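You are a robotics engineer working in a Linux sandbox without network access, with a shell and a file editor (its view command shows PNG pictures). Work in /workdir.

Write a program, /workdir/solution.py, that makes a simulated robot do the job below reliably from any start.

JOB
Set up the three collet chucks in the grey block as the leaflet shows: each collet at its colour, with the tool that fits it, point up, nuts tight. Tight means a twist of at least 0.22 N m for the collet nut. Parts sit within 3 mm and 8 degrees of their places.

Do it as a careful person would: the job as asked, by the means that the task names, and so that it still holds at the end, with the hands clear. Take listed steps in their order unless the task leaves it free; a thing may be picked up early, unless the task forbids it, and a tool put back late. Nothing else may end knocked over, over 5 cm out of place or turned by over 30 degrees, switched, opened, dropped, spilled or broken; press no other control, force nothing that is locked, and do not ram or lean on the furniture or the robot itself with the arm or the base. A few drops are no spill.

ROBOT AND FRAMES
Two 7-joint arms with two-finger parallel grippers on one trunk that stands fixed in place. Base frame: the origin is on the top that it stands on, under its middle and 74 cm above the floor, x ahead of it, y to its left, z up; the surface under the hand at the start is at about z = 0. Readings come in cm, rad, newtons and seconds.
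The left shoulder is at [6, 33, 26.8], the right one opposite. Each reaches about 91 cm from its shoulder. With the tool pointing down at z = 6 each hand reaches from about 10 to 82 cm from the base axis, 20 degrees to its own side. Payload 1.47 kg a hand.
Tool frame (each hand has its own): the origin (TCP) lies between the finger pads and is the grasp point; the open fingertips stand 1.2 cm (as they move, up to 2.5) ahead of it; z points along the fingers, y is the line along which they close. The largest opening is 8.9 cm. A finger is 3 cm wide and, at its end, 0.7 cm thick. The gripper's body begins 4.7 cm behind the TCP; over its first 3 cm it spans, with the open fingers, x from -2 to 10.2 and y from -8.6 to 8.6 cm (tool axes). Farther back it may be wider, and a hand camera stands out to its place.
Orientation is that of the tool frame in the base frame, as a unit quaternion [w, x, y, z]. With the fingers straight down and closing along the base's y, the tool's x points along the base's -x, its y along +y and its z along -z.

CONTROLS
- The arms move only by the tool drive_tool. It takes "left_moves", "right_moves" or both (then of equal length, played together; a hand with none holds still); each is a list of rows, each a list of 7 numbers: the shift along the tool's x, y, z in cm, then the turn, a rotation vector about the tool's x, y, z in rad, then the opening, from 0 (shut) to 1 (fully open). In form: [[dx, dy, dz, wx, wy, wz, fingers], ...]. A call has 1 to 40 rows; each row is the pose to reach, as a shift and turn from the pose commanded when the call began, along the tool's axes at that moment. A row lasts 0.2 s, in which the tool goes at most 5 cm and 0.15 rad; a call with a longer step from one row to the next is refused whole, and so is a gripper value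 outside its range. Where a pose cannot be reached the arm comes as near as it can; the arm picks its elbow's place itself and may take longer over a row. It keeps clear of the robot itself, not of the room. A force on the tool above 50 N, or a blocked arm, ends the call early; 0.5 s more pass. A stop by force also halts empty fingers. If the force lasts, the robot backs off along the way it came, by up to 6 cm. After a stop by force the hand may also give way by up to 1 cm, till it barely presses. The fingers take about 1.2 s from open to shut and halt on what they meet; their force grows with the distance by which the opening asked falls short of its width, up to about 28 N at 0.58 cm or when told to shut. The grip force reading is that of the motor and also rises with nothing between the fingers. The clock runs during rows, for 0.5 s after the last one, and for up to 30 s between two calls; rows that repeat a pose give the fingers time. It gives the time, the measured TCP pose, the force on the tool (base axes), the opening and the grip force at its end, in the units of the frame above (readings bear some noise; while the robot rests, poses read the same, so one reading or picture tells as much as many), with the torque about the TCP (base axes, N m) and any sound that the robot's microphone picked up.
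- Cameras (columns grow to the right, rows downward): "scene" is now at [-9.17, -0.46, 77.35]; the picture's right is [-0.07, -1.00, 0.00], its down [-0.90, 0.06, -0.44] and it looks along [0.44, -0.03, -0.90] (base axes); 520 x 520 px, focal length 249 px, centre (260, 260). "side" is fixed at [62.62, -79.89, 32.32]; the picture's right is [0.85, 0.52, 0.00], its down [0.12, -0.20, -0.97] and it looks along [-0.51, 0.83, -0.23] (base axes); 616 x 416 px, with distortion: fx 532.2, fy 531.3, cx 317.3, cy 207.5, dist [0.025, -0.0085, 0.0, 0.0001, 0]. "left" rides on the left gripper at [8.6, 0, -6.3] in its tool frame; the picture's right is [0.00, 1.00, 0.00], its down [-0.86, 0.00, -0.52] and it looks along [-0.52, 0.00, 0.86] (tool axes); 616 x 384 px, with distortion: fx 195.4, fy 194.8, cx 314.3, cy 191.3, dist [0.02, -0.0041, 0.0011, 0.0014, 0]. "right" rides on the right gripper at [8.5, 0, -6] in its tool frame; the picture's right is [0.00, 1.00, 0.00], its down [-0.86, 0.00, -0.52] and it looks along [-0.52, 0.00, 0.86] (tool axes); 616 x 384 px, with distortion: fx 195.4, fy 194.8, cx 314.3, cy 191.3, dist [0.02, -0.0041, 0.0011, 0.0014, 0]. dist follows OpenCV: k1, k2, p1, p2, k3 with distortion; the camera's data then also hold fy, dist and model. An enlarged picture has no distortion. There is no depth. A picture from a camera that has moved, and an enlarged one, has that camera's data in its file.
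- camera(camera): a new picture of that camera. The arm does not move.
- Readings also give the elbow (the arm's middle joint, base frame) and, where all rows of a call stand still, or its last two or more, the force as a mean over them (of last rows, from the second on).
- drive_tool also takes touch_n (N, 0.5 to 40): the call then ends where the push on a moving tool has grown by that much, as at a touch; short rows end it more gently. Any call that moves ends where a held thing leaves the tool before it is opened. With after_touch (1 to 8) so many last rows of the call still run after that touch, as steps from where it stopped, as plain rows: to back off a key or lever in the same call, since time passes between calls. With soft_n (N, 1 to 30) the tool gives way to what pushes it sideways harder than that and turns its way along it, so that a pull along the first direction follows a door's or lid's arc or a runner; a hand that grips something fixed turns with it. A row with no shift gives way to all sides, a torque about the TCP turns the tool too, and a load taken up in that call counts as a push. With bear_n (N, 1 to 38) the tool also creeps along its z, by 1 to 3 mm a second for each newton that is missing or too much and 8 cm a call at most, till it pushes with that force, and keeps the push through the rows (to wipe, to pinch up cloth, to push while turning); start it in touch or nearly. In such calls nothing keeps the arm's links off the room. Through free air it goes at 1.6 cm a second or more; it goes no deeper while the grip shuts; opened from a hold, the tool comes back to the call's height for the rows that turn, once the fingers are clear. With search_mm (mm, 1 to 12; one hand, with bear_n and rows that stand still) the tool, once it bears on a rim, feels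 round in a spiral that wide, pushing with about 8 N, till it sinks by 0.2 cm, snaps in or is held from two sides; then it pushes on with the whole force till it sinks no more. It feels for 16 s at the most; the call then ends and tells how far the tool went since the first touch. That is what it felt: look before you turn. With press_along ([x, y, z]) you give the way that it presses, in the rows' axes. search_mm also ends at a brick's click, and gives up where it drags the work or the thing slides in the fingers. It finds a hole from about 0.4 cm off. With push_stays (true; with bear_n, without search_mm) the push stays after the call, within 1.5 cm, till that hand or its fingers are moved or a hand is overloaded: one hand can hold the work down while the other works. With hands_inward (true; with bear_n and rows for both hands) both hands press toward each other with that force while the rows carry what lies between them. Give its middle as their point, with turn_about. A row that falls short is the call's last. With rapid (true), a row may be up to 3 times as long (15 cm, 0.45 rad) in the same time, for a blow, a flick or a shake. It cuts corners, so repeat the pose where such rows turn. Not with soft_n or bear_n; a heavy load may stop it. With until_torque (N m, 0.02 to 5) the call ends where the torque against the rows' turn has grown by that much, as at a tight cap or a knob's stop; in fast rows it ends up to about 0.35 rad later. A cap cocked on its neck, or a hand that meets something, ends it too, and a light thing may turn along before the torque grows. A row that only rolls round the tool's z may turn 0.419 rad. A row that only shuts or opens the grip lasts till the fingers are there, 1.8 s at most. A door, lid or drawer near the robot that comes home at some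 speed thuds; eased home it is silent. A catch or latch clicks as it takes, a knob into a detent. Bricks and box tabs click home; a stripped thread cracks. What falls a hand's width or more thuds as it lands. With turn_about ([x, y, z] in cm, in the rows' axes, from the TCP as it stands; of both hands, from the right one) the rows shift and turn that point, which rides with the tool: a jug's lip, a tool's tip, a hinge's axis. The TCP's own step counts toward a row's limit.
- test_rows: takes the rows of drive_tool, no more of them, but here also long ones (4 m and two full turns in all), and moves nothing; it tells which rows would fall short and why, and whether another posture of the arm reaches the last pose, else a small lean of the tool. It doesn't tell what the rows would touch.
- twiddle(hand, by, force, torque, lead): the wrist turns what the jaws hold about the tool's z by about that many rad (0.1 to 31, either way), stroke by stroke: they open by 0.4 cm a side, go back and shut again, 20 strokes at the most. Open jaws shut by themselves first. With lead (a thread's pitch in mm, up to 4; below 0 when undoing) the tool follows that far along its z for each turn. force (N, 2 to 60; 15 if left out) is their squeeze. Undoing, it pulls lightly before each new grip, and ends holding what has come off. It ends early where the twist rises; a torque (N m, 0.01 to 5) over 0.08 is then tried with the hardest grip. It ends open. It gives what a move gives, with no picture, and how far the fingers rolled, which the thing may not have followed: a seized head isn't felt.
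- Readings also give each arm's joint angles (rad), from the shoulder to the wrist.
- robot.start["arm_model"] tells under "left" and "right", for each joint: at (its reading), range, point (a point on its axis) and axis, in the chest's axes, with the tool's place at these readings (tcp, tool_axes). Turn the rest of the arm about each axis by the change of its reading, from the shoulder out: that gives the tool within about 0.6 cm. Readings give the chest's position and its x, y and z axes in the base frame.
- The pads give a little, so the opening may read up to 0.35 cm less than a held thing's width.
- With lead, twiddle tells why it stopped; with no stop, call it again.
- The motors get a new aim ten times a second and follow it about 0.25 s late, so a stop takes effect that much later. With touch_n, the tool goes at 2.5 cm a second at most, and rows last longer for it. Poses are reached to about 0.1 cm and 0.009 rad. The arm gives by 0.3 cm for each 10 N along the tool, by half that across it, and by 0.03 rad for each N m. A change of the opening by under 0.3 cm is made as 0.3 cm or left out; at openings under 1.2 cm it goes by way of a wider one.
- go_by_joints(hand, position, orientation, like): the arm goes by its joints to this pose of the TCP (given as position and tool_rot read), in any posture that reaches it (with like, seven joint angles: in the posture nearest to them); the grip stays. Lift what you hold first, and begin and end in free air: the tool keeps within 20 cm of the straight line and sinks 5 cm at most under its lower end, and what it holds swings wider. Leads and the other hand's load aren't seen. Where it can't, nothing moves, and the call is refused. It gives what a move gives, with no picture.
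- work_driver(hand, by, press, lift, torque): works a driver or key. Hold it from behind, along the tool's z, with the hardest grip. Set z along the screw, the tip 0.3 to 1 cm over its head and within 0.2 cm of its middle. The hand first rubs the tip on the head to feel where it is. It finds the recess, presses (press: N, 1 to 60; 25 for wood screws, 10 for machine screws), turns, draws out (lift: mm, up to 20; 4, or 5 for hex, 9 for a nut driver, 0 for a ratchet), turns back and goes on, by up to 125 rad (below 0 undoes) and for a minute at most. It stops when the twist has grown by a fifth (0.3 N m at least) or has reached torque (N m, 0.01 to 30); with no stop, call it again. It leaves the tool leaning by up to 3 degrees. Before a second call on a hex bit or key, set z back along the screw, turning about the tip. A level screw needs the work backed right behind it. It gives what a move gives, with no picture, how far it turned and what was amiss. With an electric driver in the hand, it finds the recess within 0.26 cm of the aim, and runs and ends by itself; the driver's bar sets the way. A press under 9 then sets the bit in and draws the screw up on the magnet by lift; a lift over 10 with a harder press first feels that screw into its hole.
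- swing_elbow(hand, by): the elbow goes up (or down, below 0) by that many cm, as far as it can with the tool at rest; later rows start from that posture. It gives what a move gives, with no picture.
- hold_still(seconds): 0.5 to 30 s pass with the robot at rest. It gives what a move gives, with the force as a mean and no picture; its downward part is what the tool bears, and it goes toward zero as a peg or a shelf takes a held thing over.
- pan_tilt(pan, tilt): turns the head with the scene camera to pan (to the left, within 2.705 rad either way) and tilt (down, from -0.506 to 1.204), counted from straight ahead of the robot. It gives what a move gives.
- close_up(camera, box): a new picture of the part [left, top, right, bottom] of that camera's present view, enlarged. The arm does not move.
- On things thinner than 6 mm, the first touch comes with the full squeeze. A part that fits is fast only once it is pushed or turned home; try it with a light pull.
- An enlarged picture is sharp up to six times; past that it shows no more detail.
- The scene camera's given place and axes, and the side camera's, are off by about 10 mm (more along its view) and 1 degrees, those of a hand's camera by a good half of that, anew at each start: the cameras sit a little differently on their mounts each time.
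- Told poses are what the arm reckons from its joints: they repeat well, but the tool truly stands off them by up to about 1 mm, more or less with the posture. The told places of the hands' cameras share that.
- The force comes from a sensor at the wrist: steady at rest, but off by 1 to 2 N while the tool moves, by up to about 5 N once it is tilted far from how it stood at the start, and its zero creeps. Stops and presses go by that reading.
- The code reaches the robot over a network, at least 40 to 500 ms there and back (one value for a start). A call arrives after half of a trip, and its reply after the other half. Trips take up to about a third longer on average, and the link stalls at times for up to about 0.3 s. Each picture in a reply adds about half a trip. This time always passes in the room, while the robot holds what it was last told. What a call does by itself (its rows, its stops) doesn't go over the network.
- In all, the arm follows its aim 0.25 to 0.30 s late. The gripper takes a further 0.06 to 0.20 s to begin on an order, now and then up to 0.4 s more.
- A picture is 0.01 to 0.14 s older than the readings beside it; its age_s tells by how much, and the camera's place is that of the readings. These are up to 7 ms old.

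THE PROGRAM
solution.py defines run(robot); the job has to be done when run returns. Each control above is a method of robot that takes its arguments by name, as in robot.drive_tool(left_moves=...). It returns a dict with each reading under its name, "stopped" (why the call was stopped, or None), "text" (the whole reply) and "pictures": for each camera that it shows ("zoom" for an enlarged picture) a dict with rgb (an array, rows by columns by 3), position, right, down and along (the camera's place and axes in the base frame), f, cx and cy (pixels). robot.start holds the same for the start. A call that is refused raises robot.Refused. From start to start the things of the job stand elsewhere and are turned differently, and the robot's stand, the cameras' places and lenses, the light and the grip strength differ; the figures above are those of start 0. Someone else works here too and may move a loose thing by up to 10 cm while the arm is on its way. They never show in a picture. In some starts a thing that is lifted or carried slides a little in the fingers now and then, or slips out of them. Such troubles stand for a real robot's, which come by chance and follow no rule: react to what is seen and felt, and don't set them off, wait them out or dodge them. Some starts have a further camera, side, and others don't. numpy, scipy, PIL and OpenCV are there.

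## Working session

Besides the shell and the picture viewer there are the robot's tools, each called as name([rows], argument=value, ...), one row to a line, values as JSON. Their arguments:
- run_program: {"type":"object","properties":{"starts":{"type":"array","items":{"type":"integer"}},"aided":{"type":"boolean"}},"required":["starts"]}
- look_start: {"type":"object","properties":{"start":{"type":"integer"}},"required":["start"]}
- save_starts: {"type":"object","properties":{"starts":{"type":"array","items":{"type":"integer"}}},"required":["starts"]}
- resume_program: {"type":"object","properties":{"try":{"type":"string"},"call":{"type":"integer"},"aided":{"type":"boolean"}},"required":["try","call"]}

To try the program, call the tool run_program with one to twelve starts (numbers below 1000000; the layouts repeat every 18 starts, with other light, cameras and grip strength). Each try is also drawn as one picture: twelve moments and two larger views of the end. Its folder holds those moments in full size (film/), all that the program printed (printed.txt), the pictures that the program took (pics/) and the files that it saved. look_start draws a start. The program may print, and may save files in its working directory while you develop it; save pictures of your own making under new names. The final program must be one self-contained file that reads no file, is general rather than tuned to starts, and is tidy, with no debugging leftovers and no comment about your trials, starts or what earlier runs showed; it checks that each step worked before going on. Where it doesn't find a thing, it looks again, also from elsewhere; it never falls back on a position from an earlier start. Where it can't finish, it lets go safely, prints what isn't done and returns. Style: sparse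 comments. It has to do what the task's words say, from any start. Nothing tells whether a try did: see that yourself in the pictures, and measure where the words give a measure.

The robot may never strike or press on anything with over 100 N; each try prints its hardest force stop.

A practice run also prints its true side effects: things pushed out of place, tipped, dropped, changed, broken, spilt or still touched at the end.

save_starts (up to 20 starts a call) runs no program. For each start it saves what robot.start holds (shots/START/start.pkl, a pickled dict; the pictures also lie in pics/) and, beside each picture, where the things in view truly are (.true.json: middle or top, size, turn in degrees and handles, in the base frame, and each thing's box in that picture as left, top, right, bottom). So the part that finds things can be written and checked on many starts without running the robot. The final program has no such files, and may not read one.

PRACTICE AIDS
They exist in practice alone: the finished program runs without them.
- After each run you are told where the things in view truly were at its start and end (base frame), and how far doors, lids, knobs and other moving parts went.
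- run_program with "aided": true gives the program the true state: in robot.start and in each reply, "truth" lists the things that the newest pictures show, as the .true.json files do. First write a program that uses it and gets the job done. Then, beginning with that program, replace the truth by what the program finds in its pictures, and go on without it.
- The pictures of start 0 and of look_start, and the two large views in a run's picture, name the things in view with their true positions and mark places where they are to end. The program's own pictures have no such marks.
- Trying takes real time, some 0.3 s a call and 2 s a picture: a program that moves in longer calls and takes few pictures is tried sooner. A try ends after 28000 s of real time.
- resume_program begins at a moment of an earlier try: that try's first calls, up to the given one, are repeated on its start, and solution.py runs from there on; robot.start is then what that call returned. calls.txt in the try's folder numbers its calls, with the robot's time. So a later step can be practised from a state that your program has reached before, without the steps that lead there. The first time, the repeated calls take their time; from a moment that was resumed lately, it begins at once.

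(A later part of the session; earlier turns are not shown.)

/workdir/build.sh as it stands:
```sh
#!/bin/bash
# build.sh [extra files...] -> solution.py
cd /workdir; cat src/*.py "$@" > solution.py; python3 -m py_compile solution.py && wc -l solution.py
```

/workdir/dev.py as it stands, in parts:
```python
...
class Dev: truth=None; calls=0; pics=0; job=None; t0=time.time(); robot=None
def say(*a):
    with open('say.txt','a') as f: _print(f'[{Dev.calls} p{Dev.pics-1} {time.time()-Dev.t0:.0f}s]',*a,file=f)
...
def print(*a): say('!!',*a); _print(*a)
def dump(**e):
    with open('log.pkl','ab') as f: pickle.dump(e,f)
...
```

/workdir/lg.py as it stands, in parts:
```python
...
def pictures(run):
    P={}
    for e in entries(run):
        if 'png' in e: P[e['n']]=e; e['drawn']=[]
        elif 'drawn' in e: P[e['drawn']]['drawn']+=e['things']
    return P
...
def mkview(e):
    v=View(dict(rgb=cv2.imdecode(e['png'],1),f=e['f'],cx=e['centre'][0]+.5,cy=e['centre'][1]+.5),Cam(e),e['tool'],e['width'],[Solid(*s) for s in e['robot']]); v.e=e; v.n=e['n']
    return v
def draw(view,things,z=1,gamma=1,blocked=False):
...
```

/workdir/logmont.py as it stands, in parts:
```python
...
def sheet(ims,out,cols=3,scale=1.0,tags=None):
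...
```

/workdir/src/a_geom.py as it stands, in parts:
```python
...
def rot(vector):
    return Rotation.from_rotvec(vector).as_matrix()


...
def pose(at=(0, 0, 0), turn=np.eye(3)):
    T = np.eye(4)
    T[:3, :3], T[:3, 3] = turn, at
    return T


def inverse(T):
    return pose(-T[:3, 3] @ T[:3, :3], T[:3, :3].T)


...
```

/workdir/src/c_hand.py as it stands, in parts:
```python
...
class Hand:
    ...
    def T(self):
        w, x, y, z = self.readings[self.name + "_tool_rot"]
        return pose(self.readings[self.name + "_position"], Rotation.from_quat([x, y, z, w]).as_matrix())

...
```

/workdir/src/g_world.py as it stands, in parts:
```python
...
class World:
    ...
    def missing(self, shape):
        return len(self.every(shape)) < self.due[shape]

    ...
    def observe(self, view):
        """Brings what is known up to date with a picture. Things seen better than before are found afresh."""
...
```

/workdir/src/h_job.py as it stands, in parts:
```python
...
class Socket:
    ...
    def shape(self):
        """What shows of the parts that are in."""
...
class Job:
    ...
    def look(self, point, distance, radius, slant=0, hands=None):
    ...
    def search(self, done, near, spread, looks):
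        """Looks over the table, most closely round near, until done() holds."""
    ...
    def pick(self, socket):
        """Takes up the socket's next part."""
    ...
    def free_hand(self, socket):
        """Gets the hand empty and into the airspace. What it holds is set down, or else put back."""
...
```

```bash
cd /workdir; sed -n 330,610p src/h_job.py; cat dev.py sab.py
```

```text
            G = self.regripped(G, planned, thing)
        way = (route.poses[0] - route.poses[1])[:3, 3]
        self.way_up = way = way / way[2]
        above = way * max(0, apply(thing.T, shape.corners)[:, 2].max() + 2 - lowest_point(G, route.width))
        if not hand.feel(shifted(G, way * (hand.aim[2, 3] - G[2, 3])), shifted(G, above)):
            raise Trouble(f"something is in the way to the {shape.name}")
        if thing.holder is not socket:
            planned = thing.T
            view = hand.camera.take(around(thing.middle, shape.span + 1))
            if world.refine(thing.holder or thing, [view], 0.35) < 0.4:
                self.forget(thing)
                raise Trouble(f"the {shape.name} is not where it was")
            if shape is CHUCK and not thing.upright:
                thing.T = spun_to_slots(view, thing.T)
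            G = self.regripped(G, planned, thing)
        flat = shape in TOOLS and not thing.upright
        hand.feel(shifted(G, above), shifted(G, -0.35 * flat * Z), step=0.35, touch=3)
        if hand.aim[2, 3] > G[2, 3] + 0.3:
            raise Trouble(f"the fingers met something at the {shape.name}")

        hand.set_gap(0)
        world.expect_in_rack(shape, False)
        if not -0.45 < hand.width - hold.width < 0.3:
            hand.set_gap(route.width + 1)
            self.forget(thing)
            raise Trouble(f"the fingers did not close on the {shape.name}")
        grip = inverse(hand.T) @ thing.T
        centre = apply(grip, Z * np.mean(hold.span))
        hand.hold(thing, shifted(turned(grip, swing(grip[:3, 2], unit(grip[:3, 2] * (1, 0, 1))), centre), -Y * centre[1]))
        self.taken_from = hand.aim
        self.rise()

    def regripped(self, G, planned, thing):
        """The grip G, planned for the thing at another pose, moved along with it."""
        if thing:
            middle = apply(planned, thing.shape.middle)
            turn = swing(planned[:3, 2], thing.axis)
            G = shifted(turned(G, Z * turn[2], middle), thing.middle - middle)
            if norm(thing.middle - middle) < 1.5 and norm(turn) < 0.25 and hand_gap(G, self.obstacles(thing), self.hand.width) > -0.1:
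                return G
        raise Trouble("a part has been moved")

    def measure_grip(self, view):
        """Finds how the held part sits between the fingers."""
        hand, shape, believed = self.hand, self.hand.held.shape, self.hand.held.T
        near_half = Shape("fingers", DARK, [(m, np.maximum(c, (0, -99, -99)), n) for m, c, n in fingers_shape(hand.width).pieces], [None])
        hidden = cv2.dilate(near_half.paint(view.linkage().astype(np.uint8), view, hand.T, 1), np.ones((7, 7))) > 0
        masks = self.world.backdrop(view, hand.held), hidden
        ends = apply(inverse(hand.T) @ believed, np.linspace(0, shape.length, 30)[:, None] * Z)
        pivot = hand.T @ pose(ends[norm(ends - Z * (tip_reach(hand.width) - 1.2), axis=1).argmin()])
        starts = [turned(shifted(believed, -Z * slide), pivot[:3, 1] * tilt, pivot[:3, 3])
                  for tilt in (0, 0.15, -0.15, 0.35, -0.35, 0.55, -0.55, 0.75, -0.75) for slide in (0, 0.5, 1, -0.5)]
        spread = 0.3, 0.05, 0.3, 0.01, 0.05, 0.01, 0.05 * (shape is CHUCK)
        T, support = fit_pose(view, shape, starts, pivot, spread, 0.3, masks, enough=0.68)
        if support > 0.55:
            if angle_between(T[:3, 2], believed[:3, 2]) < 0.15:
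                T = likeliest_grip(believed, T, shape.length, view.T[:3, 3], pivot)
            hand.hold(hand.held, inverse(hand.T) @ T)

    def let_go(self):
        thing = self.hand.disown()
        self.hand.set_gap(self.hand.width + PLAY)
        return thing

    def rest_routes(self, socket, thing, grip, width):
        """Routes that stand or lay a held thing on a free spot from which it can be taken to the socket."""
        shape, spots, seat = thing.shape, GRID.reshape(-1, 3), self.seat_pose(socket, 0)[:3, 3]
        solids = self.obstacles(thing) + POLE + [solid for hand in self.hands for solid in hand.chain.column]
        radii = np.array([norm(spots - hand.chain.base, axis=1) for hand in (self.hand, self.hands_for(seat)[0])])
        cost = (np.maximum(0, 7 + shape.span - clearance(spots[:, None] + Z, 0, solids, 13)) / 2 + norm(spots - seat, axis=1) / 30
                + (np.maximum(0, 28 - radii) / 5 + np.maximum(0, radii - 50) / 8).sum(0) + 9 * (1 - cv2.blur(self.bare, (3, 3)).ravel()))
        stances = ([(0, 80), (0, -80), (0, 0)] if shape is CHUCK else [(0, 90), (0, -90), (3, 60), (3, -60)] if shape in TOOLS
                   else [(0, 0), (3, 90), (3, -90)])
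        routes = []
        for k, (extra, tilt), yaw in itertools.product(np.argsort(cost)[:5], stances, range(0, 360, 45)):
            T = shape.settled(pose(turn=facing(rad(yaw), pitch_of(grip[:3, 2]) + rad(tilt))) @ grip)
            T = shifted(T, spots[k] - apply(T, shape.middle) * (1, 1, 0))
            G = T @ inverse(grip)
            if lean(G) < rad(63):
                wrists = spots[k] + np.outer((8, 16), unit(T[:3, 2] + Z)) + 3 * Z
                extra += max(0, 5 - clearance(wrists, 5, solids))
                G = shifted(G, Z * max(0, 0.3 - lowest_point(G, width)))
                routes.append(descent(cost[k] - cost.min() + extra + lean(G), G, width, shape.balls(grip)))
        return routes

    def free_hand(self, socket):
        """Gets the hand empty and into the airspace. What it holds is set down, or else put back."""
        hand = self.hand
        self.rise()
        if hand.held:
            self.measure_grip(hand.camera.take(apply(hand.held.T, hand.held.shape.corners)))
            routes = self.rest_routes(socket, hand.held, hand.grip, hand.width)
            route = hand.go(routes + [descent(9, self.taken_from, hand.width, hand.load)], self.airspace(), self.obstacles())
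            hand.feel(shifted(route.poses[1], -Z) if route else shifted(hand.aim, -Z * hand.aim[2, 3]), step=0.35, touch=3)
            thing = self.let_go()
            thing.T, thing.error = thing.shape.settled(thing.T, self.world.berth(thing.shape, thing.T)[0]), 0.7
            self.rise()

    # -- putting in

    def seat_routes(self, socket, grip, width):
        """Routes that bring a part with that grip to its seat; their tags are its spins. A chuck's slots should meet the keys."""
        shape, seat, entry, drop = socket.part
        return [descent(2.5 * (shape is CHUCK and spin % 180 > 0), self.seat_pose(socket, seat + drop) @ pose(turn=turn) @ inverse(grip),
                        width, shape.balls(grip), entry + 3.5 - seat - drop, turn)
                for spin in range(0, 360, 15) for turn in [rot(Z * rad(spin))]]

    def insert(self, socket):
        """Lowers the held part into its place and lets go of it. Tells whether it was felt to be home."""
        hand, part = self.hand, socket.part
        for _ in range(4):
            route = hand.go(self.seat_routes(socket, hand.grip, hand.width), self.airspace(), self.obstacles())
            if not route:
                raise Trouble(f"the {part.shape.name} has to be taken anew for the {socket.name} place")
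            mouth = self.seat_pose(socket, part.entry)[:3, 3]
            view = hand.camera.take(np.vstack([apply(hand.held.T, part.shape.corners), around(mouth, 1.5),
                                               around(mouth * (1, 1, 0) + 7 * Z, 3.5)]))
            self.measure_grip(view)
            self.locate(socket, view)
            G = self.seat_pose(socket, part.seat) @ pose(turn=route.tag) @ inverse(hand.grip)
            off = inverse(route.poses[1]) @ shifted(G, Z * part.drop)
            if norm(off[:3, 3]) < 1.2 and norm(rotvec(off[:3, :3])) < 0.1:
                short = self.lower(socket, G, keyed=part.shape is CHUCK and abs(route.tag[0, 1]) < 0.1 and hand.width < 4)
                if short < part.drop + 0.3:
                    self.let_go().holder = socket
                    self.rise(min(8, part.shape.length + 1.5) if part.shape is not NUT else 8)
                    return abs(short) < 0.25
                self.rise(part.entry + 3 - hand.held.T[2, 3])
        raise Trouble(f"the {part.shape.name} does not go in at {socket.name}")

    def lower(self, socket, G, keyed):
        """Feels the held part down to its seat at G. Gives how far above the seat it stays."""
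        hand, part = self.hand, socket.part

        def short():
            return hand.held.T[2, 3] - part.seat

        def over(T, rise=0.0):
            return shifted(T, Z * (hand.aim[2, 3] - T[2, 3] + rise))

        hand.feel(over(G), shifted(G, -Z * 0.6), step=0.3)
        if short() > part.drop + 0.3 and short() < part.entry - part.seat + 0.6:
            hand.drive([hand.aim] * 3, bear_n=6, search_mm=4, press_along=(-hand.aim[2, :3]).tolist())
        for angle in (3, -3, 6, -6) if keyed else ():
            if 0.68 < short() < 1.1:
                again = turned(G, Z * rad(angle), self.seat_pose(socket, 0)[:3, 3])
                hand.drive(paced(hand.aim, [over(hand.aim, 0.8), over(again, 0.8)], 0.6, 0.05))
                hand.feel(shifted(again, -Z * 0.6), step=0.25)
        return short()

    def sight(self, socket, part, view, felt_home):
        """Where a picture shows the part standing in the socket, and how well it bears that out."""
        shape, seat = part.shape, self.seat_pose(socket, part.seat)
        top = shape.cut({CHUCK: 4.75, NUT: 0}.get(shape, shape.length - 1.2))
        rises = [0] if felt_home else (0, 0.83) if shape is CHUCK else np.arange(0, part.entry - part.seat, 0.5)
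        thing = next((t for t in self.world.every(shape) if t.holder is socket), None) or Thing(shape, seat)
        spread = 0.04, 0.04, 0.03 if felt_home else 0.3, 0, 0, 0, 0.1 * (shape is CHUCK)
        T, support = fit_pose(view, top, [shifted(seat, Z * z) for z in rises], seat, spread, 0.25, self.world.masks(view, thing), 0.8)
        return spun_to_slots(view, T) if shape is CHUCK and T[2, 3] > part.seat + 0.25 else T, support

    def examine(self, socket, part, felt_home=False):
        """Looks at a part in the socket, from elsewhere too unless it is plainly home. Gives its pose, or None."""
        top = self.seat_pose(socket, part.seat + part.shape.length)[:3, 3]
        best = None, 0.5
        for k in range(4):
            view = self.look(top - Z, 21, 6, 50) if k else self.hand.camera.take(np.vstack([around(top - z * Z, 3.2) for z in (0, 3)]))
            if view:
                T, support = self.sight(socket, part, view, felt_home and k < 2)
                if support > 0.6 and T[2, 3] < part.seat + 0.25:
                    return T
                best = max(best, (T, support), key=lambda seen: seen[1])
                if k and best[1] > 0.6 and (part.shape is CHUCK or k > 1):
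                    break
        return best[0]

    def confirm(self, socket, felt_home):
        """Checks that the socket's next part is home, and counts it as done."""
        part, world = socket.part, self.world
        T = self.examine(socket, part, felt_home)
        world.things = [t for t in world.things if not (t.shape is part.shape and t.holder is socket)]
        if T is None:
            self.last_seen[part.shape] = self.seat_pose(socket, 0)[:3, 3]
            raise Trouble(f"the {part.shape.name} is not in its place")
        if T[2, 3] > part.seat + 0.25:
            world.things.append(Thing(part.shape, T, holder=socket))
            raise Trouble(f"the {part.shape.name} stands too high")
        world.due[part.shape] -= 1
        socket.filled += 1
        if socket.stack:
            socket.stack.shape = socket.shape()
        else:
            socket.stack = Thing(socket.shape(), self.seat_pose(socket, 0), holder=socket)
            world.things.append(socket.stack)

    def fill(self, socket):
        """Tries to get the socket's next part seated."""
        fell_there, self.world.doubted = False, []
        for _ in range(7):
            try:
                self.free_hand(socket)
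                if fell_there:
                    fell_there = False
                    return self.confirm(socket, False)
                self.pick(socket)
                return self.confirm(socket, self.insert(socket))
            except Trouble as trouble:
                print(f"{socket.name}: {trouble}")
                if isinstance(trouble, Lost):
                    fell_there = norm((trouble.thing.middle - self.seat_pose(socket, 0)[:3, 3])[:2]) < 3
                    self.give_up_on(trouble.thing)

    def give_up_on(self, thing):
        """Takes note of a part that has slipped out, and gets the hand clear of it."""
        world = self.world
        self.forget(thing)
        world.fallen.add(thing.shape)
        world.expect_in_rack(thing.shape, any(norm((rack.middle - thing.middle)[:2]) < 6 for rack in world.every(RACK)))
        self.hand.set_gap(OPENING / 2)
        self.rise(5)
        self.hand.rest(2)

    def twist(self, socket, by):
        """Grips the socket's nut and turns it on or, below 0, back. Tells whether it has come tight."""
        nut, hold = socket.parts[3], holds(NUT, False)[0]
        seat = self.seat_pose(socket, nut.seat)[:3, 3]
        routes = [descent(0, grip_pose(facing(rad(yaw)), seat, Z, hold), hold.width, rise=7.5) for yaw in range(0, 360, 15)]
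        for hand in self.hands_for(seat):
            self.employ(hand, seat)
            route = hand.go(routes, self.airspace(), self.obstacles(socket.stack))
            if route:
                break
        else:
            raise Trouble(f"the nut at {socket.name} is out of reach")
        hand.set_gap(route.width)
        self.locate(socket, hand.camera.take(np.vstack([around(seat + z * Z, 3) for z in (-3.5, 3)])))
        off, why = self.seat_pose(socket, nut.seat)[:3, 3] - seat, None
        if hand.feel(*[shifted(T, off) for T in route.poses]):
            for _ in range(3 if by > 0 else 1):
                why = why or hand.call("twiddle", hand=hand.name, by=by, force=25, torque=0.35, lead=1.5 * np.sign(by))["stopped"]
                hand.aim = hand.T
            hand.set_gap(route.width)
        self.rise(7.5)
        return "torque asked for" in (why or "")

    def tighten(self, socket):
        """Tries to run the nut down and twist it tight. One that binds too high is backed off."""
        for _ in range(2):
            try:
                self.rise()
                if self.twist(socket, 25):
                    T = self.examine(socket, socket.parts[3]._replace(seat=NUT_TIGHT))
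                    socket.tight = T is not None and T[2, 3] < NUT_TIGHT + 0.3
                    if socket.tight:
                        socket.stack.shape = socket.shape()
                        return
                    self.twist(socket, -10)
            except Trouble as trouble:
                print(f"{socket.name}: {trouble}")

    def withdraw(self):
        """Sets down what is still held, and takes both hands clear."""
        socket = next((socket for socket in self.sockets if not socket.tight), self.sockets[0])
        for step, argument in [(self.free_hand, socket)] * 2 + [(self.park, self.hand), (self.park, self.hand.other)]:
            try:
                step(argument)
            except (Trouble, self.hand.robot.Refused) as trouble:
                print(f"While withdrawing: {trouble}.")


def run(robot):
    job = Job(robot)
    try:
        job.do()
    except (Trouble, robot.Refused) as trouble:
        print(f"Stopped: {trouble}.")
    job.withdraw()
    print("Not done: " + ", ".join(job.undone()) + "." if job.undone() else "All three chucks are set up.")


# ======== development harness
import pickle, time, sys, os, traceback
np.set_printoptions(precision=2,suppress=True,linewidth=170)
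SHAPES={s.name:s for s in [BLOCK,LEAFLET,CARRIER,RACK,CHUCK,NUT]+COLLETS+TOOLS}
class Dev: truth=None; calls=0; pics=0; job=None; t0=time.time(); robot=None
def say(*a):
    with open('say.txt','a') as f: _print(f'[{Dev.calls} p{Dev.pics-1} {time.time()-Dev.t0:.0f}s]',*a,file=f)
_print=print
def print(*a): say('!!',*a); _print(*a)
def dump(**e):
    with open('log.pkl','ab') as f: pickle.dump(e,f)
class Counted:
    def __init__(s,r): s.r=r; s.start=r.start; s.Refused=r.Refused
    def __getattr__(s,n):
        f=getattr(s.r,n)
        def g(**a):
            Dev.calls+=1
            try: r=f(**a)
            except s.Refused as e: say('REFUSED',n,np.round(a.get('position',0),1),e); raise
            if n=='test_rows' and 'every row is in reach' not in r['text']: say('TEST',r['text'][r['text'].find('(row'):][:150].replace('\n',' '))
            if r.get('stopped') and 'as much as was asked' not in r['stopped']: say('STOPPED',n,r['stopped'][:200],r['left_width'],r['right_width'])
            if 'search_mm' in a: say('SEARCH',r['left_position'],r['right_position'],[l for l in r['text'].split('\n') if not l.startswith(('left','right','chest','head','t:'))],r['stopped'])
            if n=='twiddle': say('twiddle',r[a['hand']+'_position'],r[a['hand']+'_joint angles'][6],r['text'].split('head pan')[-1][20:].replace('\n',' '))
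            if r.get('truth'): Dev.truth=r['truth']
            snd=[l for l in r.get('text','').split('\n') if 'sound' in l or 'heard' in l]
            if snd: say(snd)
            return r
        return g
def shp(s): return s.name if s.name in SHAPES and SHAPES[s.name] is s else (s.name,s.key,s.pieces)
_take=Camera.take
def take(self,points):
    v=_take(self,points); h=self.hand; v.n=Dev.pics; Dev.pics+=1
    dump(tag=f'{sys._getframe(1).f_code.co_name} {h.name}',png=cv2.imencode('.png',v.rgb.astype('u1'))[1],f=v.f,centre=v.centre,T=v.T,tool=v.tool,width=v.width,n=v.n,tint=self.tint,
         robot=[(s.T,s.half,s.slack) for s in h.arm()+h.other.body()+POLE],state=state(Dev.job),calls=Dev.calls,truth=Dev.truth)
    return v
Camera.take=take
def wrapf(owner,name,report):
    f=getattr(owner,name) if owner else globals()[name]
    def g(*a,**k):
        r=f(*a,**k); report(r,*a,**k); return r
    setattr(owner,name,g) if owner else globals().__setitem__(name,g)
def fitrep(r,view,shape,starts,frame,*a,**k):
    T,s=r; D=inverse(frame)@T@inverse(starts[0])@frame
    if sys._getframe(2).f_code.co_name!='sight': say(' fit',shape.name,'sup %.2f'%s,'foot',T[:3,3],'d',(T[:3,3]-starts[0][:3,3])@frame[:3,:3],'deg',np.degrees(rotvec(D[:3,:3])).round(1))
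    dump(drawn=view.n,things=[(shp(shape),T)])
wrapf(None,'fit_pose',fitrep)
def obsrep(r,w,view,*a,**k):
    say('observe eye',view.T[:3,3].round(),'missing',[s.name for s in w.due if w.missing(s)]); dump(drawn=view.n,things=[(shp(t.shape),t.T) for t in w.things])
wrapf(World,'observe',obsrep)
def refrep(r,w,thing,views,reach):
    if sys._getframe(2).f_code.co_name!='explain': say(' refine',thing.shape.name,'sup %.2f'%r,thing.T[:3,3],vs(thing.shape,thing.T)); dump(drawn=views[0].n,things=[(shp(thing.shape),thing.T)])
wrapf(World,'refine',refrep)
wrapf(None,'mount_from_fingers',lambda r,*a:say('mount',r[0][:3,3],'%.2f'%r[1]))
def gorep(r,h,routes,*a,**k):
    c=sys._getframe(2).f_code.co_name
    if c!='park' or not r: say('go',c,h.name,'FAILED' if not r else f'{r.poses[-1][:3,3].round(1)} yaw {np.degrees(bearing(-r.poses[-1][:3,0])):.0f} pitch {np.degrees(np.arcsin(r.poses[-1][2,0])):.0f} cost {r.cost:.1f}')
wrapf(Hand,'go',gorep)
def feelrep(r,h,*a,**k):
    if not r or h.held: say(' feel',r,'tcp',h.T[:3,3],'foot',h.held and h.held.T[:3,3],'F',h.readings[h.name+'_ft_force'],'w',h.width)
wrapf(Hand,'feel',feelrep)
TRUE={'collet chuck':CHUCK,'collet nut':NUT,**{s.name:s for s in COLLETS+TOOLS}}
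def vs(shape,T,R=np.eye(3)):
    m=apply(T,shape.middle); c=[t for t in Dev.truth or [] if TRUE.get(t['name']) is shape]
    if not c: return ''
    t=min(c,key=lambda t:norm(t['centre']-m)); return f"true-est {(t['centre']-m)@R} tilt {t['tilt']}/{np.degrees(angle_between(T[:3,2],Z)):.1f}"+(f" yaw {wrap(rad(t['yaw']+90)-bearing(T[:,0]),np.pi)*57.3:.1f}" if shape is CHUCK else '')
_mg=Job.measure_grip
def mg(j,view):
    h=j.hand; R=h.T[:3,:3]; a=vs(h.held.shape,h.held.T,R); _mg(j,view); say(' GRIP prior',a,'| post',vs(h.held.shape,h.held.T,R))
Job.measure_grip=mg
_fp=fit_pose
def sightrep(r,j,socket,part,view,felt): say(' SIGHT',felt,part.shape.name,'sup %.2f'%r[1],'dz %.2f'%(r[0][2,3]-part.seat),vs(part.shape,r[0]))
wrapf(Job,'sight',sightrep)
import io
def state(job):
    class P(pickle.Pickler):
        def persistent_id(s,o):
            if isinstance(o,Hand): return 'hand',o.name
            if isinstance(o,Shape) and SHAPES.get(o.name) is o: return 'shape',o.name
            if isinstance(o,type) and o.__name__ in('Thing','Shape','World','Socket','Part'): return 'class',o.__name__
        def reducer_override(s,o):
            if type(o) is Part: return Part,tuple(o)
            if type(o) in(Thing,Shape,World,Socket): return object.__new__,(type(o),),o.__dict__
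            return NotImplemented
    b=io.BytesIO(); P(b).dump((job.__dict__,{h.name:(h.aim,h.opening,(h.held,h.grip,h.grasp),h.camera.mount,h.camera.tint,h.camera.calibrated) for h in job.hands})); return b.getvalue()
def restore(job,data):
    H={h.name:h for h in job.hands}
    class U(pickle.Unpickler):
        def persistent_load(s,p): return H[p[1]] if p[0]=='hand' else SHAPES[p[1]] if p[0]=='shape' else globals()[p[1]]
    d,hs=U(io.BytesIO(data)).load(); job.__dict__.update(d)
    for n,h in H.items(): h.aim,h.opening,(h.held,h.grip,h.grasp),h.camera.mount,h.camera.tint,h.camera.calibrated=hs[n]
def checkpoint(name):
    f=getattr(Job,name)
    def g(job,socket,*a,**k):
        say('=====',name,socket.name,socket.filled); dump(checkpoint=Dev.calls,state=state(job)); return f(job,socket,*a,**k)
    setattr(Job,name,g)
checkpoint('fill'); checkpoint('tighten')
_init=Job.__init__
def init(job,robot):
    Dev.job=job; _init(job,robot)
    if RESUME:
        with open(RESUME[0],'rb') as f:
            while (e:=pickle.load(f)).get('checkpoint')!=RESUME[1]: pass
        restore(job,e['state']); Dev.calls=RESUME[1]
Job.__init__=init
RESUME=None
SABOTAGE=[]   # (socket name, stage): the part is dropped on the way, once
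_insert=Job.insert
def insert(job,socket):
    key=socket.name,socket.filled
    if key in SABOTAGE:
        SABOTAGE.remove(key); h=job.hand; rng=np.random.default_rng(Dev.calls)
        to=job.seat_pose(socket,0)[:3,3]-h.aim[:3,3]; to[2]=0
        routes=[Route(rng.uniform(),[shifted(turned(h.aim,h.aim[:3,1]*rng.uniform(-.3,.3),h.aim[:3,3]),to*rng.uniform(0,.6)+rng.normal(0,3,3)*(1,1,0)+Z*rng.uniform(1,3))],h.width) for _ in range(12)]
        h.go(routes,job.airspace()); say('SABOTAGE drop',h.held.shape.name,h.held.middle)
        h.robot.drive_tool(**{h.name+'_moves':[[0]*6+[min(1,h.width/OPENING+.2)]]*3}); h.set_gap(0)
    return _insert(job,socket)
Job.insert=insert
_run=run
def run(robot):
    for n in('left','right'):
        if n not in robot.start['pictures']: robot.start['pictures'][n]=robot.camera(camera=n)['pictures'][n]
    _run(Counted(robot)); say('end')
SABOTAGE+=[('red',2),('blue',2),('yellow',2),('red',3),('blue',1)]
```

```bash
cd /workdir; ./build.sh; (python3 fake.py 0,1,2,3,4,5,6,7,8 > /tmp/f1.txt 2>&1 &); python3 fake.py 9,10,11,12,13,14,15,16,17 > /tmp/f2.txt 2>&1; sleep 20; cat /tmp/f1.txt /tmp/f2.txt | cut -c1-220
```

```text
1975 solution.py
layout 9 23s calls 154 sim 733s undone 0
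== pick yellow chuck | !! go approach right FAILED 261
layout 10 23s calls 152 sim 719s undone 0
== pick red chuck | !! go approach right [20.3 18.2  3.6] yaw -5 pitch -39 cost 4.8 J6 0.8
layout 11 30s calls 170 sim 755s undone 0
== pick blue chuck | !! go approach right FAILED 73
== pick blue chuck | !! go approach left [15.9 23.8  4.2] yaw -12 pitch -21 cost 4.4 J6 -1.1
layout 12 20s calls 155 sim 729s undone 0

layout 13 20s calls 150 sim 727s undone 0

layout 14 26s calls 161 sim 729s undone 0

layout 15 18s calls 154 sim 721s undone 0

layout 16 30s calls 172 sim 793s undone 0
== pick red chuck | !! go approach right FAILED 16
== pick red chuck | !! go approach left FAILED 16
== pick blue chuck | !! go approach left FAILED 11
== pick blue chuck | !! go approach right FAILED 11
== pick yellow chuck | !! go approach left FAILED 11
== pick yellow chuck | !! go approach right FAILED 11
== pick yellow chuck | !! go insert right FAILED 24
== pick yellow chuck | !! yellow: the chuck has to be taken anew for the yellow place
layout 17 23s calls 151 sim 729s undone 0
```

```bash
cd /workdir; cat fake.py t6.py lg.py; ls runs | tail -30
```

```text
# kinematic stand-in for planning tests:  python3 fake.py LAYOUTS
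import sys,json
import lg; from lg import *
def truth(n):
    T={}
    for f in glob.glob(f'/workdir/shots/{n%18}/pics/*.true.json'):
        for t in json.load(open(f))['things']: T[t['name'],tuple(np.round(t['centre']))]=t
    return list(T.values())
def true_things(n,rng):
    out=[]
    for t in truth(n):
        sh=BY.get(t['name'],BLOCK); R=rot(Z*rad(t['yaw']+(90 if sh in(CARRIER,RACK,LEAFLET,CHUCK) else 0)))
        if t['tilt']>45: R=rot(Z*rad(LYING.get((n,round(t['centre'][0])),t['yaw'])))@rot(Y*rad(t['tilt']))@rot(Z*rng.uniform(0,0.001))
        T=pose(np.array(t['centre'])-R@Z*sh.length/2,R)
        if t['tilt']>45: T=sh.settled(T)
        if sh is LEAFLET: T[2,3]=0
        out.append(Thing(sh,T,0.3))
    return out
LYING={(0, 21): 130, (4, 29): 2, (4, 26): -46, (6, 15): 61, (7, 19): 144, (10, 23): -175, (11, 18): -176, (11, 37): 17, (14, 50): 31, (16, 26): 111}
BLOCKS={0:(27,-5),1:(27,5),2:(27,-20),3:(22,-30),4:(27,-25),5:(27,5),6:(22,-20),7:(22,-10),8:(27,-15),9:(27,-15),10:(27,5),11:(27,-15),12:(27,-15),13:(27,-5),14:(27,-10),15:(27,-5),16:(27,-10),17:(27,-15)}
class Refused(Exception): pass
class Fake:
    Refused=Refused
    def __init__(s,n):
        s.start=pickle.load(open(f'/workdir/shots/{n}/start.pkl','rb')); s.t=0; s.calls=0; s.job=None
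        chest=pose(s.start["chest position"], np.transpose(s.start["chest axes"]))
        s.ch={h:Chain(s.start['arm_model'][h],chest) for h in('left','right')}
        s.q={h:np.array(s.start[h+'_joint angles']) for h in s.ch}; s.w={h:8.88 for h in s.ch}; s.grab=3; s.start.update(s.read())
    def T(s,h): return s.ch[h].tools(s.q[h][None])[0]
    def read(s,stopped=None):
        r=dict(stopped=stopped,text=''); s.calls+=1
        for h in s.ch:
            T=s.T(h); x,y,z,w=Rotation.from_matrix(T[:3,:3]).as_quat()
            r.update({h+'_position':T[:3,3],h+'_tool_rot':[w,x,y,z],h+'_joint angles':s.q[h],h+'_width':s.w[h],h+'_ft_force':[0,0,0],h+'_torque':[0,0,0]})
        return r
    def play(s,a):
        h='left' if 'left_moves' in a else 'right'; rows=np.array(a[h+'_moves']); T0=s.T(h); q=s.q[h][None]; ok=True; last=T0
        for r in rows:
            T=T0@pose(r[:3],rot(r[3:6]))
            for U in between(last,T,3,.15): q,m=s.ch[h].solve(q,U[None],4)
            ok&=m[0]<.3; last=T
        return h,q[0],ok,rows
    def drive_tool(s,**a):
        h,q,ok,rows=s.play(a); s.q[h]=q; s.t+=.2*len(rows)+.8
        P=[pose()]+[pose(r[:3],rot(r[3:6])) for r in rows]
        for A,B in zip(P,P[1:]):
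            D=inverse(A)@B; assert norm(D[:3,3])<=5 and norm(rotvec(D[:3,:3]))<=.15,D
        if not ok: say('   fell short')
        s.w[h]=rows[-1,6]*8.88 or s.grab
        return s.read()
    def test_rows(s,**a): return dict(text='every row is in reach' if s.play(a)[2] else 'short')
    def go_by_joints(s,hand,position,orientation,like):
        w,x,y,z=orientation; q,m=s.ch[hand].solve(np.array([like]),pose(position,Rotation.from_quat([x,y,z,w]).as_matrix())[None],10)
        s.t+=3; s.q[hand]=q[0]; return s.read()
    def hold_still(s,seconds): s.t+=seconds; return s.read()
    def twiddle(s,**a): s.t+=80; return s.read('torque asked for')
LOG=[]
def say(*a): LOG.append(' '.join(map(str,a))); VERBOSE and print(*a)
VERBOSE=False
lg.print=lambda *a:say('!!',*a)
Camera.take=lambda s,p:View.__new__(View)
View.T=np.eye(4)
World.observe=lambda s,v:None
World.refine=lambda s,*a:1.0
Job.locate=lambda *a:None
lg.spun_to_slots=lambda v,T:T
Job.measure_grip=lambda *a:1.0
Job.examine=lambda j,s,p,f=0:j.seat_pose(s,p.seat)
Camera.calibrate=lambda s,p:setattr(s,'calibrated',True)
Job.employ=lambda j,h,p:j.use(h)
_pick=Job.pick
def pick(j,s,*a): say('== pick',s.name,s.part.shape.name); return _pick(j,s,*a)
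Job.pick=pick
_go=Hand.go
def go(h,routes,*a,**k):
    t=time.time(); r=_go(h,routes,*a,**k); c=sys._getframe(1).f_code.co_name
    if r and isinstance(r.tag,Hold): h.robot.grab=r.tag.width
    if c!='park' or not r: say(('go' if r and r.cost<4 else '!! go'),c,h.name,f'FAILED {len(routes)}' if not r else f'{r.poses[-1][:3,3].round(1)} yaw {np.degrees(bearing(-r.poses[-1][:3,0])):.0f} pitch {np.degrees(np.arcsin(r.poses[-1][2,0])):.0f} cost {r.cost:.1f} J6 {h.q[5]:.1f}',f'{time.time()-t:.1f}s')
    return r
Hand.go=go
def make(n,seed=0):
    r=Fake(n); j=Job(r); j.world.things=true_things(n,np.random.default_rng(seed))
    run=f'024_{n}' if n<9 else f'025_{n}'; W=unstate([e for e in entries(run) if 'checkpoint' in e][-1]['state'])[0]['world']
    j.world.things+=[t for t in W.things if t.shape is not BLOCK and j.world.missing(t.shape) and all(norm((t.middle-u.middle)[:2])>2 for u in j.world.every(t.shape))]
    if not j.world.every(BLOCK): j.world.things.append(Thing(BLOCK,pose((*BLOCKS[n],0))))
    for t in j.world.things:
        if t.shape in TOOLS: t.holder=j.world.every(RACK)[0]
    j.bare[:]=1
    j.search=lambda done,*a:done()
    return r,j
if __name__=='__main__':
    VERBOSE='v' in sys.argv
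    for n in np.ravel(eval(sys.argv[1])).tolist():
        LOG.clear(); t=time.time(); r,j=make(n)
        try: j.do()
        except Trouble as e: say('!! STOP',e)
        print('layout',n,f'{time.time()-t:.0f}s calls {r.calls} sim {r.t:.0f}s undone {len(j.undone())}')
        if not VERBOSE:
            out=[f'{p} | {l}' for k,l in enumerate(LOG) if '!!' in l for p in [[x for x in LOG[:k] if '==' in x][-1]]]
            print('\n'.join(list(dict.fromkeys(re.sub(r' [\d.]+s$','',o) for o in out))[:8]))
# planning in awkward places with the kinematic stand-in
from fake import *
import fake
fake.VERBOSE=True
def case(n,stage,k,shape,T):
    r,j=make(n)
    for s in j.sockets:
        for st in range(stage+(j.sockets.index(s)<k)):
            t=j.world.every(s.part.shape)[0]; t.holder=s; t.T=j.seat_pose(s,s.part.seat); j.world.expect_in_rack(t.shape,False); j.confirm(s,True)
    t=j.world.every(shape)[0]; t.T=T; t.holder=None; t.error=.13
    for u in j.world.things:
        if u.shape is not LEAFLET: u.error=.15
    print('CASE',n,shape.name); t0=time.time(); j.fill(j.sockets[k]); print('filled',j.sockets[k].filled>stage,round(time.time()-t0))
def lying(shape,x,y,yaw):
    R=rot(Z*rad(yaw))@rot(Y*np.pi/2); return shape.settled(pose(np.array([x,y,0])-R@shape.middle,R))
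if __name__=='__main__':
    case(1,1,0,COLLETS[0],pose((7.8,-4.2,0)))
    case(9,2,0,TOOLS[0],lying(TOOLS[0],52.2,-26.5,86))
# offline access to dev logs:  python3 lg.py RUN "[pictures]" cols scale
import glob,sys,time,pickle,io,re
_src=''.join(open(f).read() for f in sorted(glob.glob('/workdir/src/*.py')))
exec(compile(_src,'/workdir/solution.py','exec'))
from logmont import sheet
np.set_printoptions(precision=2,suppress=True,linewidth=170)
SHAPES={s.name:s for s in [BLOCK,LEAFLET,CARRIER,RACK,CHUCK,NUT]+COLLETS+TOOLS}
BY={'collet chuck':CHUCK,'collet nut':NUT,'chuck carrier block':CARRIER,'drill block':RACK,'collet chuck leaflet':LEAFLET,**{s.name:s for s in COLLETS+TOOLS}}
def rundir(run): return sorted(glob.glob(f'/workdir/runs/{run}*' if '_' not in run else f'/workdir/runs/{run.replace("_","_start")}'))[0]
def entries(run):
    out=[]
    with open(rundir(run)+'/log.pkl','rb') as h:
        while True:
            try: out.append(pickle.load(h))
            except EOFError: return out
def pictures(run):
    P={}
    for e in entries(run):
        if 'png' in e: P[e['n']]=e; e['drawn']=[]
        elif 'drawn' in e: P[e['drawn']]['drawn']+=e['things']
    return P
class Cam:
    def __init__(s,e): s.tint=e['tint']; s.mount=inverse(e['tool'])@e['T']; s.calibrated=True
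def mkview(e):
    v=View(dict(rgb=cv2.imdecode(e['png'],1),f=e['f'],cx=e['centre'][0]+.5,cy=e['centre'][1]+.5),Cam(e),e['tool'],e['width'],[Solid(*s) for s in e['robot']]); v.e=e; v.n=e['n']
    return v
def draw(view,things,z=1,gamma=1,blocked=False):
    im=cv2.resize((255*(view.rgb/255)**gamma).astype('u1'),None,fx=z,fy=z,interpolation=cv2.INTER_CUBIC)
    if blocked and z==1: im[view.blocked]=im[view.blocked]*(1,.8,.8)
    for s,T in things:
        s=SHAPES[s] if isinstance(s,str) else Shape(*s,bulk=[None]) if isinstance(s,tuple) else s; seen=inverse(view.T)@T
        if apply(seen,s.middle)[2]<3: continue
        pts,n,a,b=Edges.sample(view,s,seen,None)
        for u in view.pixels(apply(seen,pts[a!=b]))[::2]:
            if abs(u).max()<5000: cv2.circle(im,tuple(np.round(((u+.5)*z-.5)*16).astype(int).tolist()),8,(0,255,0),-1,cv2.LINE_AA,4)
    return im
class Stub:
    def __init__(s,n): s.name=n
def unstate(data,H=None):
    H=H or {n:Stub(n) for n in('left','right')}
    class U(pickle.Unpickler):
        def persistent_load(s,p): return H[p[1]] if p[0]=='hand' else SHAPES[p[1]] if p[0]=='shape' else (lambda *a:Part(*a[:len(Part._fields)])) if p[1]=='Part' else globals()[p[1]]
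        def find_class(s,m,n): return globals()[n] if n in globals() and m in('solution','__main__','program') else super().find_class(m,n)
    return U(io.BytesIO(data)).load()
def show(items,cols=3,z=1,gamma=1,blocked=False):
    ims=[];tags=[];cache={}
    for run,n in items:
        P=cache.setdefault(run,None) or pictures(run); cache[run]=P
        if n in P: e=P[n]; ims.append(draw(mkview(e),e['drawn'],z,gamma,blocked)); tags.append(f"{run} p{n} {e['tag']}")
    sheet(ims,'/workdir/v/a.png',cols,1,tags)
if __name__=='__main__':
    a=sys.argv[1:]; items=[]
    while a and ':' in a[0]: r,ns=a.pop(0).split(':'); items+=[(r,n) for n in np.ravel(eval(ns)).tolist()]
    show(items,**eval('dict('+','.join(a)+')'))
024_start6
024_start7
024_start8
025_start10
025_start11
025_start12
025_start13
025_start14
025_start15
025_start16
025_start17
025_start9
026_start0
026_start12
026_start13
026_start15
027_start0
027_start12
027_start13
027_start15
028_start0
028_start13
028_start16
028_start3
028_start6
028_start7
029_start1
029_start16
029_start17
029_start9
```

```bash
cd /workdir; sleep 5; cat /tmp/f1.txt | cut -c1-220; ps aux | grep fake | head
```

```text
agent     6457  0.0  0.0   4320  2660 ?        S    04:22   0:00 grep fake
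```

```bash
cd /workdir; grep -n "SABOT\|refine gold\|refine silver\|refine black\|GRIP\|SIGHT\|=====" runs/029_start17/say.txt | cut -c1-200 | sed -n 18,70p
```

```text
85:[165 p38 348s]  GRIP prior true-est [-0.11  0.01 -0.01] tilt 0/0.1 | post true-est [-0.09  0.01  0.01] tilt 0/0.1
88:[169 p39 358s]  SIGHT False yellow collet sup 0.77 dz -0.04 true-est [-0.05 -0.02  0.09] tilt 0/0.0
89:[169 p39 358s] ===== fill red 2
94:[180 p41 380s] SABOTAGE drop gold drill [ 45.93 -41.08  17.43]
144:[267 p63 536s]  refine gold drill sup 0.64 [ 46.98 -40.89   0.4 ] true-est [-0.15  0.02 -0.  ] tilt 90/90.0
148:[274 p64 555s]  GRIP prior true-est [-0.27 -0.05  0.09] tilt 0/0.2 | post true-est [-0.21 -0.05  0.05] tilt 0/0.3
151:[278 p65 569s]  SIGHT False gold drill sup 0.74 dz -0.05 true-est [ 0.08 -0.05  0.15] tilt 1/0.0
152:[278 p65 569s] ===== fill blue 2
157:[291 p67 590s] SABOTAGE drop silver reamer [ 38.73 -26.44  19.05]
187:[323 p76 648s]  refine silver reamer sup 0.66 [ 48.54 -21.61   0.5 ] true-est [ 0.27  0.08 -0.  ] tilt 90/90.0
191:[329 p77 662s]  GRIP prior true-est [ 0.29 -0.03  0.  ] tilt 180/0.1 | post true-est [ 0.32 -0.03 -0.03] tilt 180/0.3
194:[333 p78 677s]  SIGHT False silver reamer sup 0.81 dz -0.01 true-est [-0.06 -0.03  0.11] tilt 180/0.0
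195:[333 p78 677s] ===== fill yellow 2
201:[349 p80 702s] SABOTAGE drop black tap [ 41.98 -29.79  18.76]
291:[484 p114 958s]  refine black tap sup 0.40 [55.16 60.42  0.6 ] true-est [ -8.96 -90.12   3.8 ] tilt 0/90.0
```

```bash
cd /workdir; cat /tmp/f1.txt | cut -c1-200; cat > sh.py <<'E'
from lg import *
a=sys.argv[1:]; items=[]
while a and ':' in a[0]: r,ns=a.pop(0).split(':'); items+=[(r,n) for n in np.ravel(eval(ns)).tolist()]
k=eval('dict('+','.join(a)+')'); cache={}
ims=[];tags=[]
for r,n in items:
    P=cache.setdefault(r,None) or pictures(r); cache[r]=P; e=P[n]
    ims.append(draw(mkview(e),[],1,k.get('gamma',1))); tags.append(f'{r} p{n} {e["tag"]}')
sheet(ims,'/workdir/v/a.png',k.get('cols',2),1,tags)
E
python3 sh.py 029_17:63,64,76,77 029_16:52,53 cols=2 gamma=0.8
```

```text
(no output)
```

View /workdir/v/a.png

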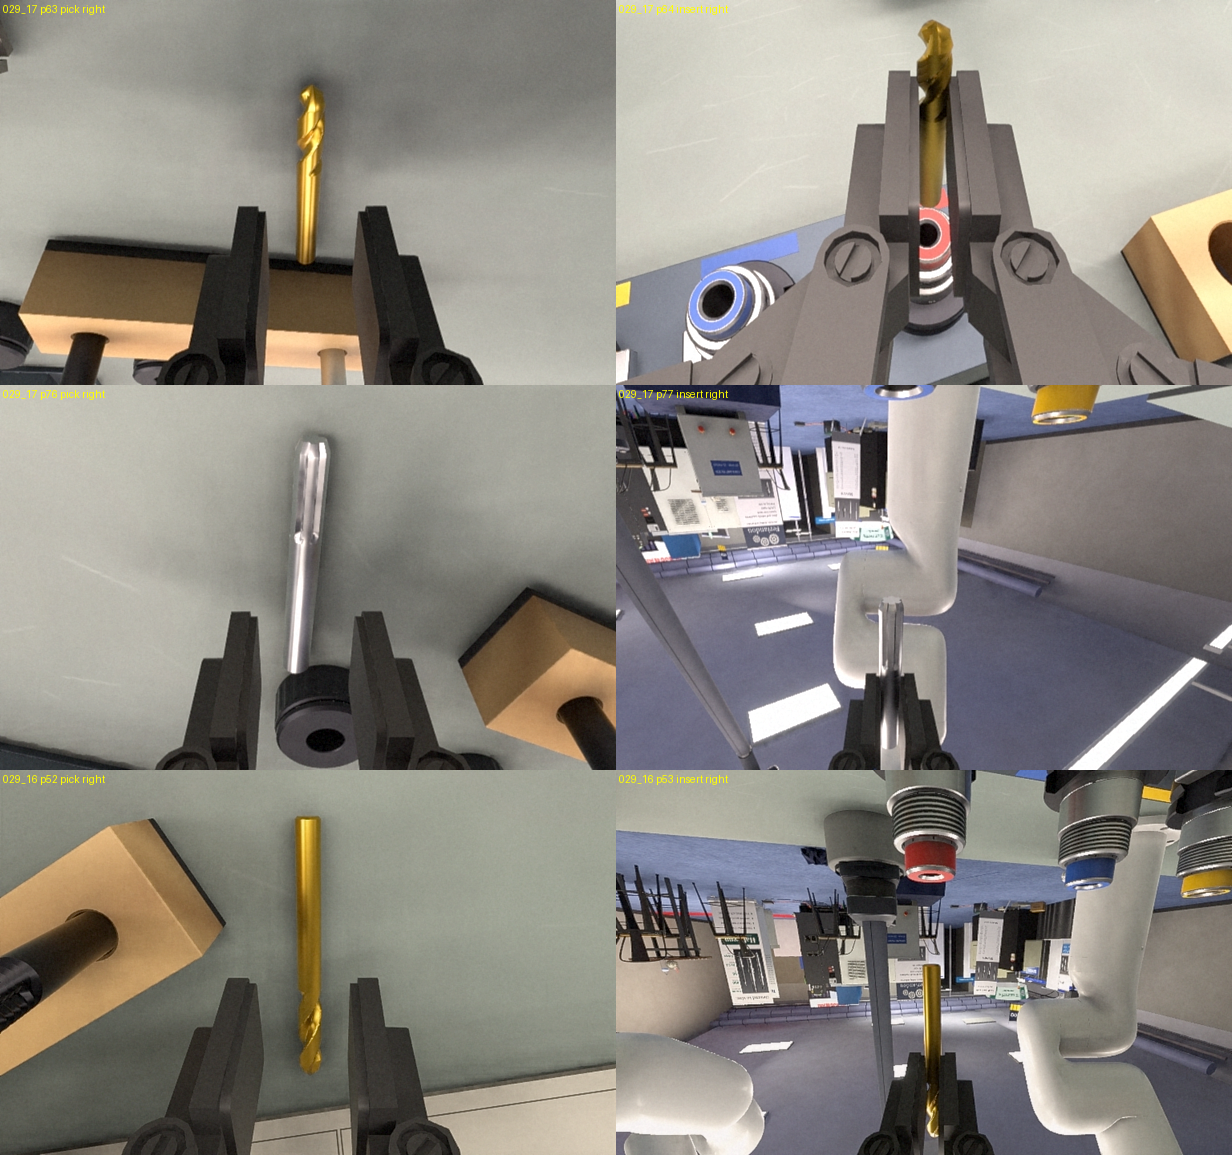

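```bash
cd /workdir; cat /tmp/f1.txt | cut -c1-200; ps aux | grep fake | head -3; which py-spy
```

```text
layout 0 25s calls 150 sim 707s undone 0

layout 1 19s calls 157 sim 737s undone 0

layout 2 27s calls 150 sim 706s undone 0

layout 3 80s calls 160 sim 730s undone 0
== pick yellow yellow collet | !! go approach right [ 15.4 -42.8   3.3] yaw -135 pitch 50 cost 6.8 J6 1.5
layout 4 43s calls 167 sim 749s undone 0

layout 5 18s calls 158 sim 721s undone 0

layout 6 46s calls 161 sim 744s undone 0
== pick red chuck | !! go approach right FAILED 47
layout 7 24s calls 153 sim 734s undone 0
== pick red red collet | !! go approach left FAILED 331
== pick red red collet | !! go approach right [  7.7 -22.7   3.8] yaw -105 pitch -40 cost 6.3 J6 1.6
layout 8 21s calls 154 sim 726s undone 0

agent     6516  0.0  0.0   4320  2664 ?        S    04:23   0:00 grep fakewhich: no py-spy in (/usr/local/sbin:/usr/local/bin:/usr/sbin:/usr/bin:/sbin:/bin)
```

```bash
cd /workdir; cat > lie.py <<'E'
def do(self):
    self.search(lambda: not any(self.world.missing(shape) for shape in self.world.due), np.array([30, -8, 0]), 27, 9)
    rng=np.random.default_rng(1)
    for socket in self.sockets:
        socket.filled=2; shape=socket.part.shape; known=None
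        for rnd in range(2):
            try:
                say('=====',shape.name,rnd)
                Job.seat_routes=lambda s,socket,grip,width:[]
                self.pick(socket); thing=self.hand.held
                if known is not None and thing.T[:3,2]@known<0: thing.T=thing.T@pose(Z*shape.length,rot(X*np.pi)); self.hand.grip=inverse(self.hand.T)@thing.T; say('FLIPPED')
                self.free_hand(socket); known=thing.T[:3,2].copy(); say('LAID',shape.name,thing.middle,known); dump(laid=shape.name,T=thing.T,n=Dev.pics)
                for k in range(3 if rnd==0 else 2):
                    v=self.look(thing.middle,(21,30,17)[k],(11,15,6)[k],(0,20,35)[k])
                    if v: self.world.observe(v)
            except Trouble as e: print(e); self.free_hand(socket)
        socket.filled=0
Job.do=do
E
./build.sh dev.py lie.py
```

```text
2117 solution.py
```

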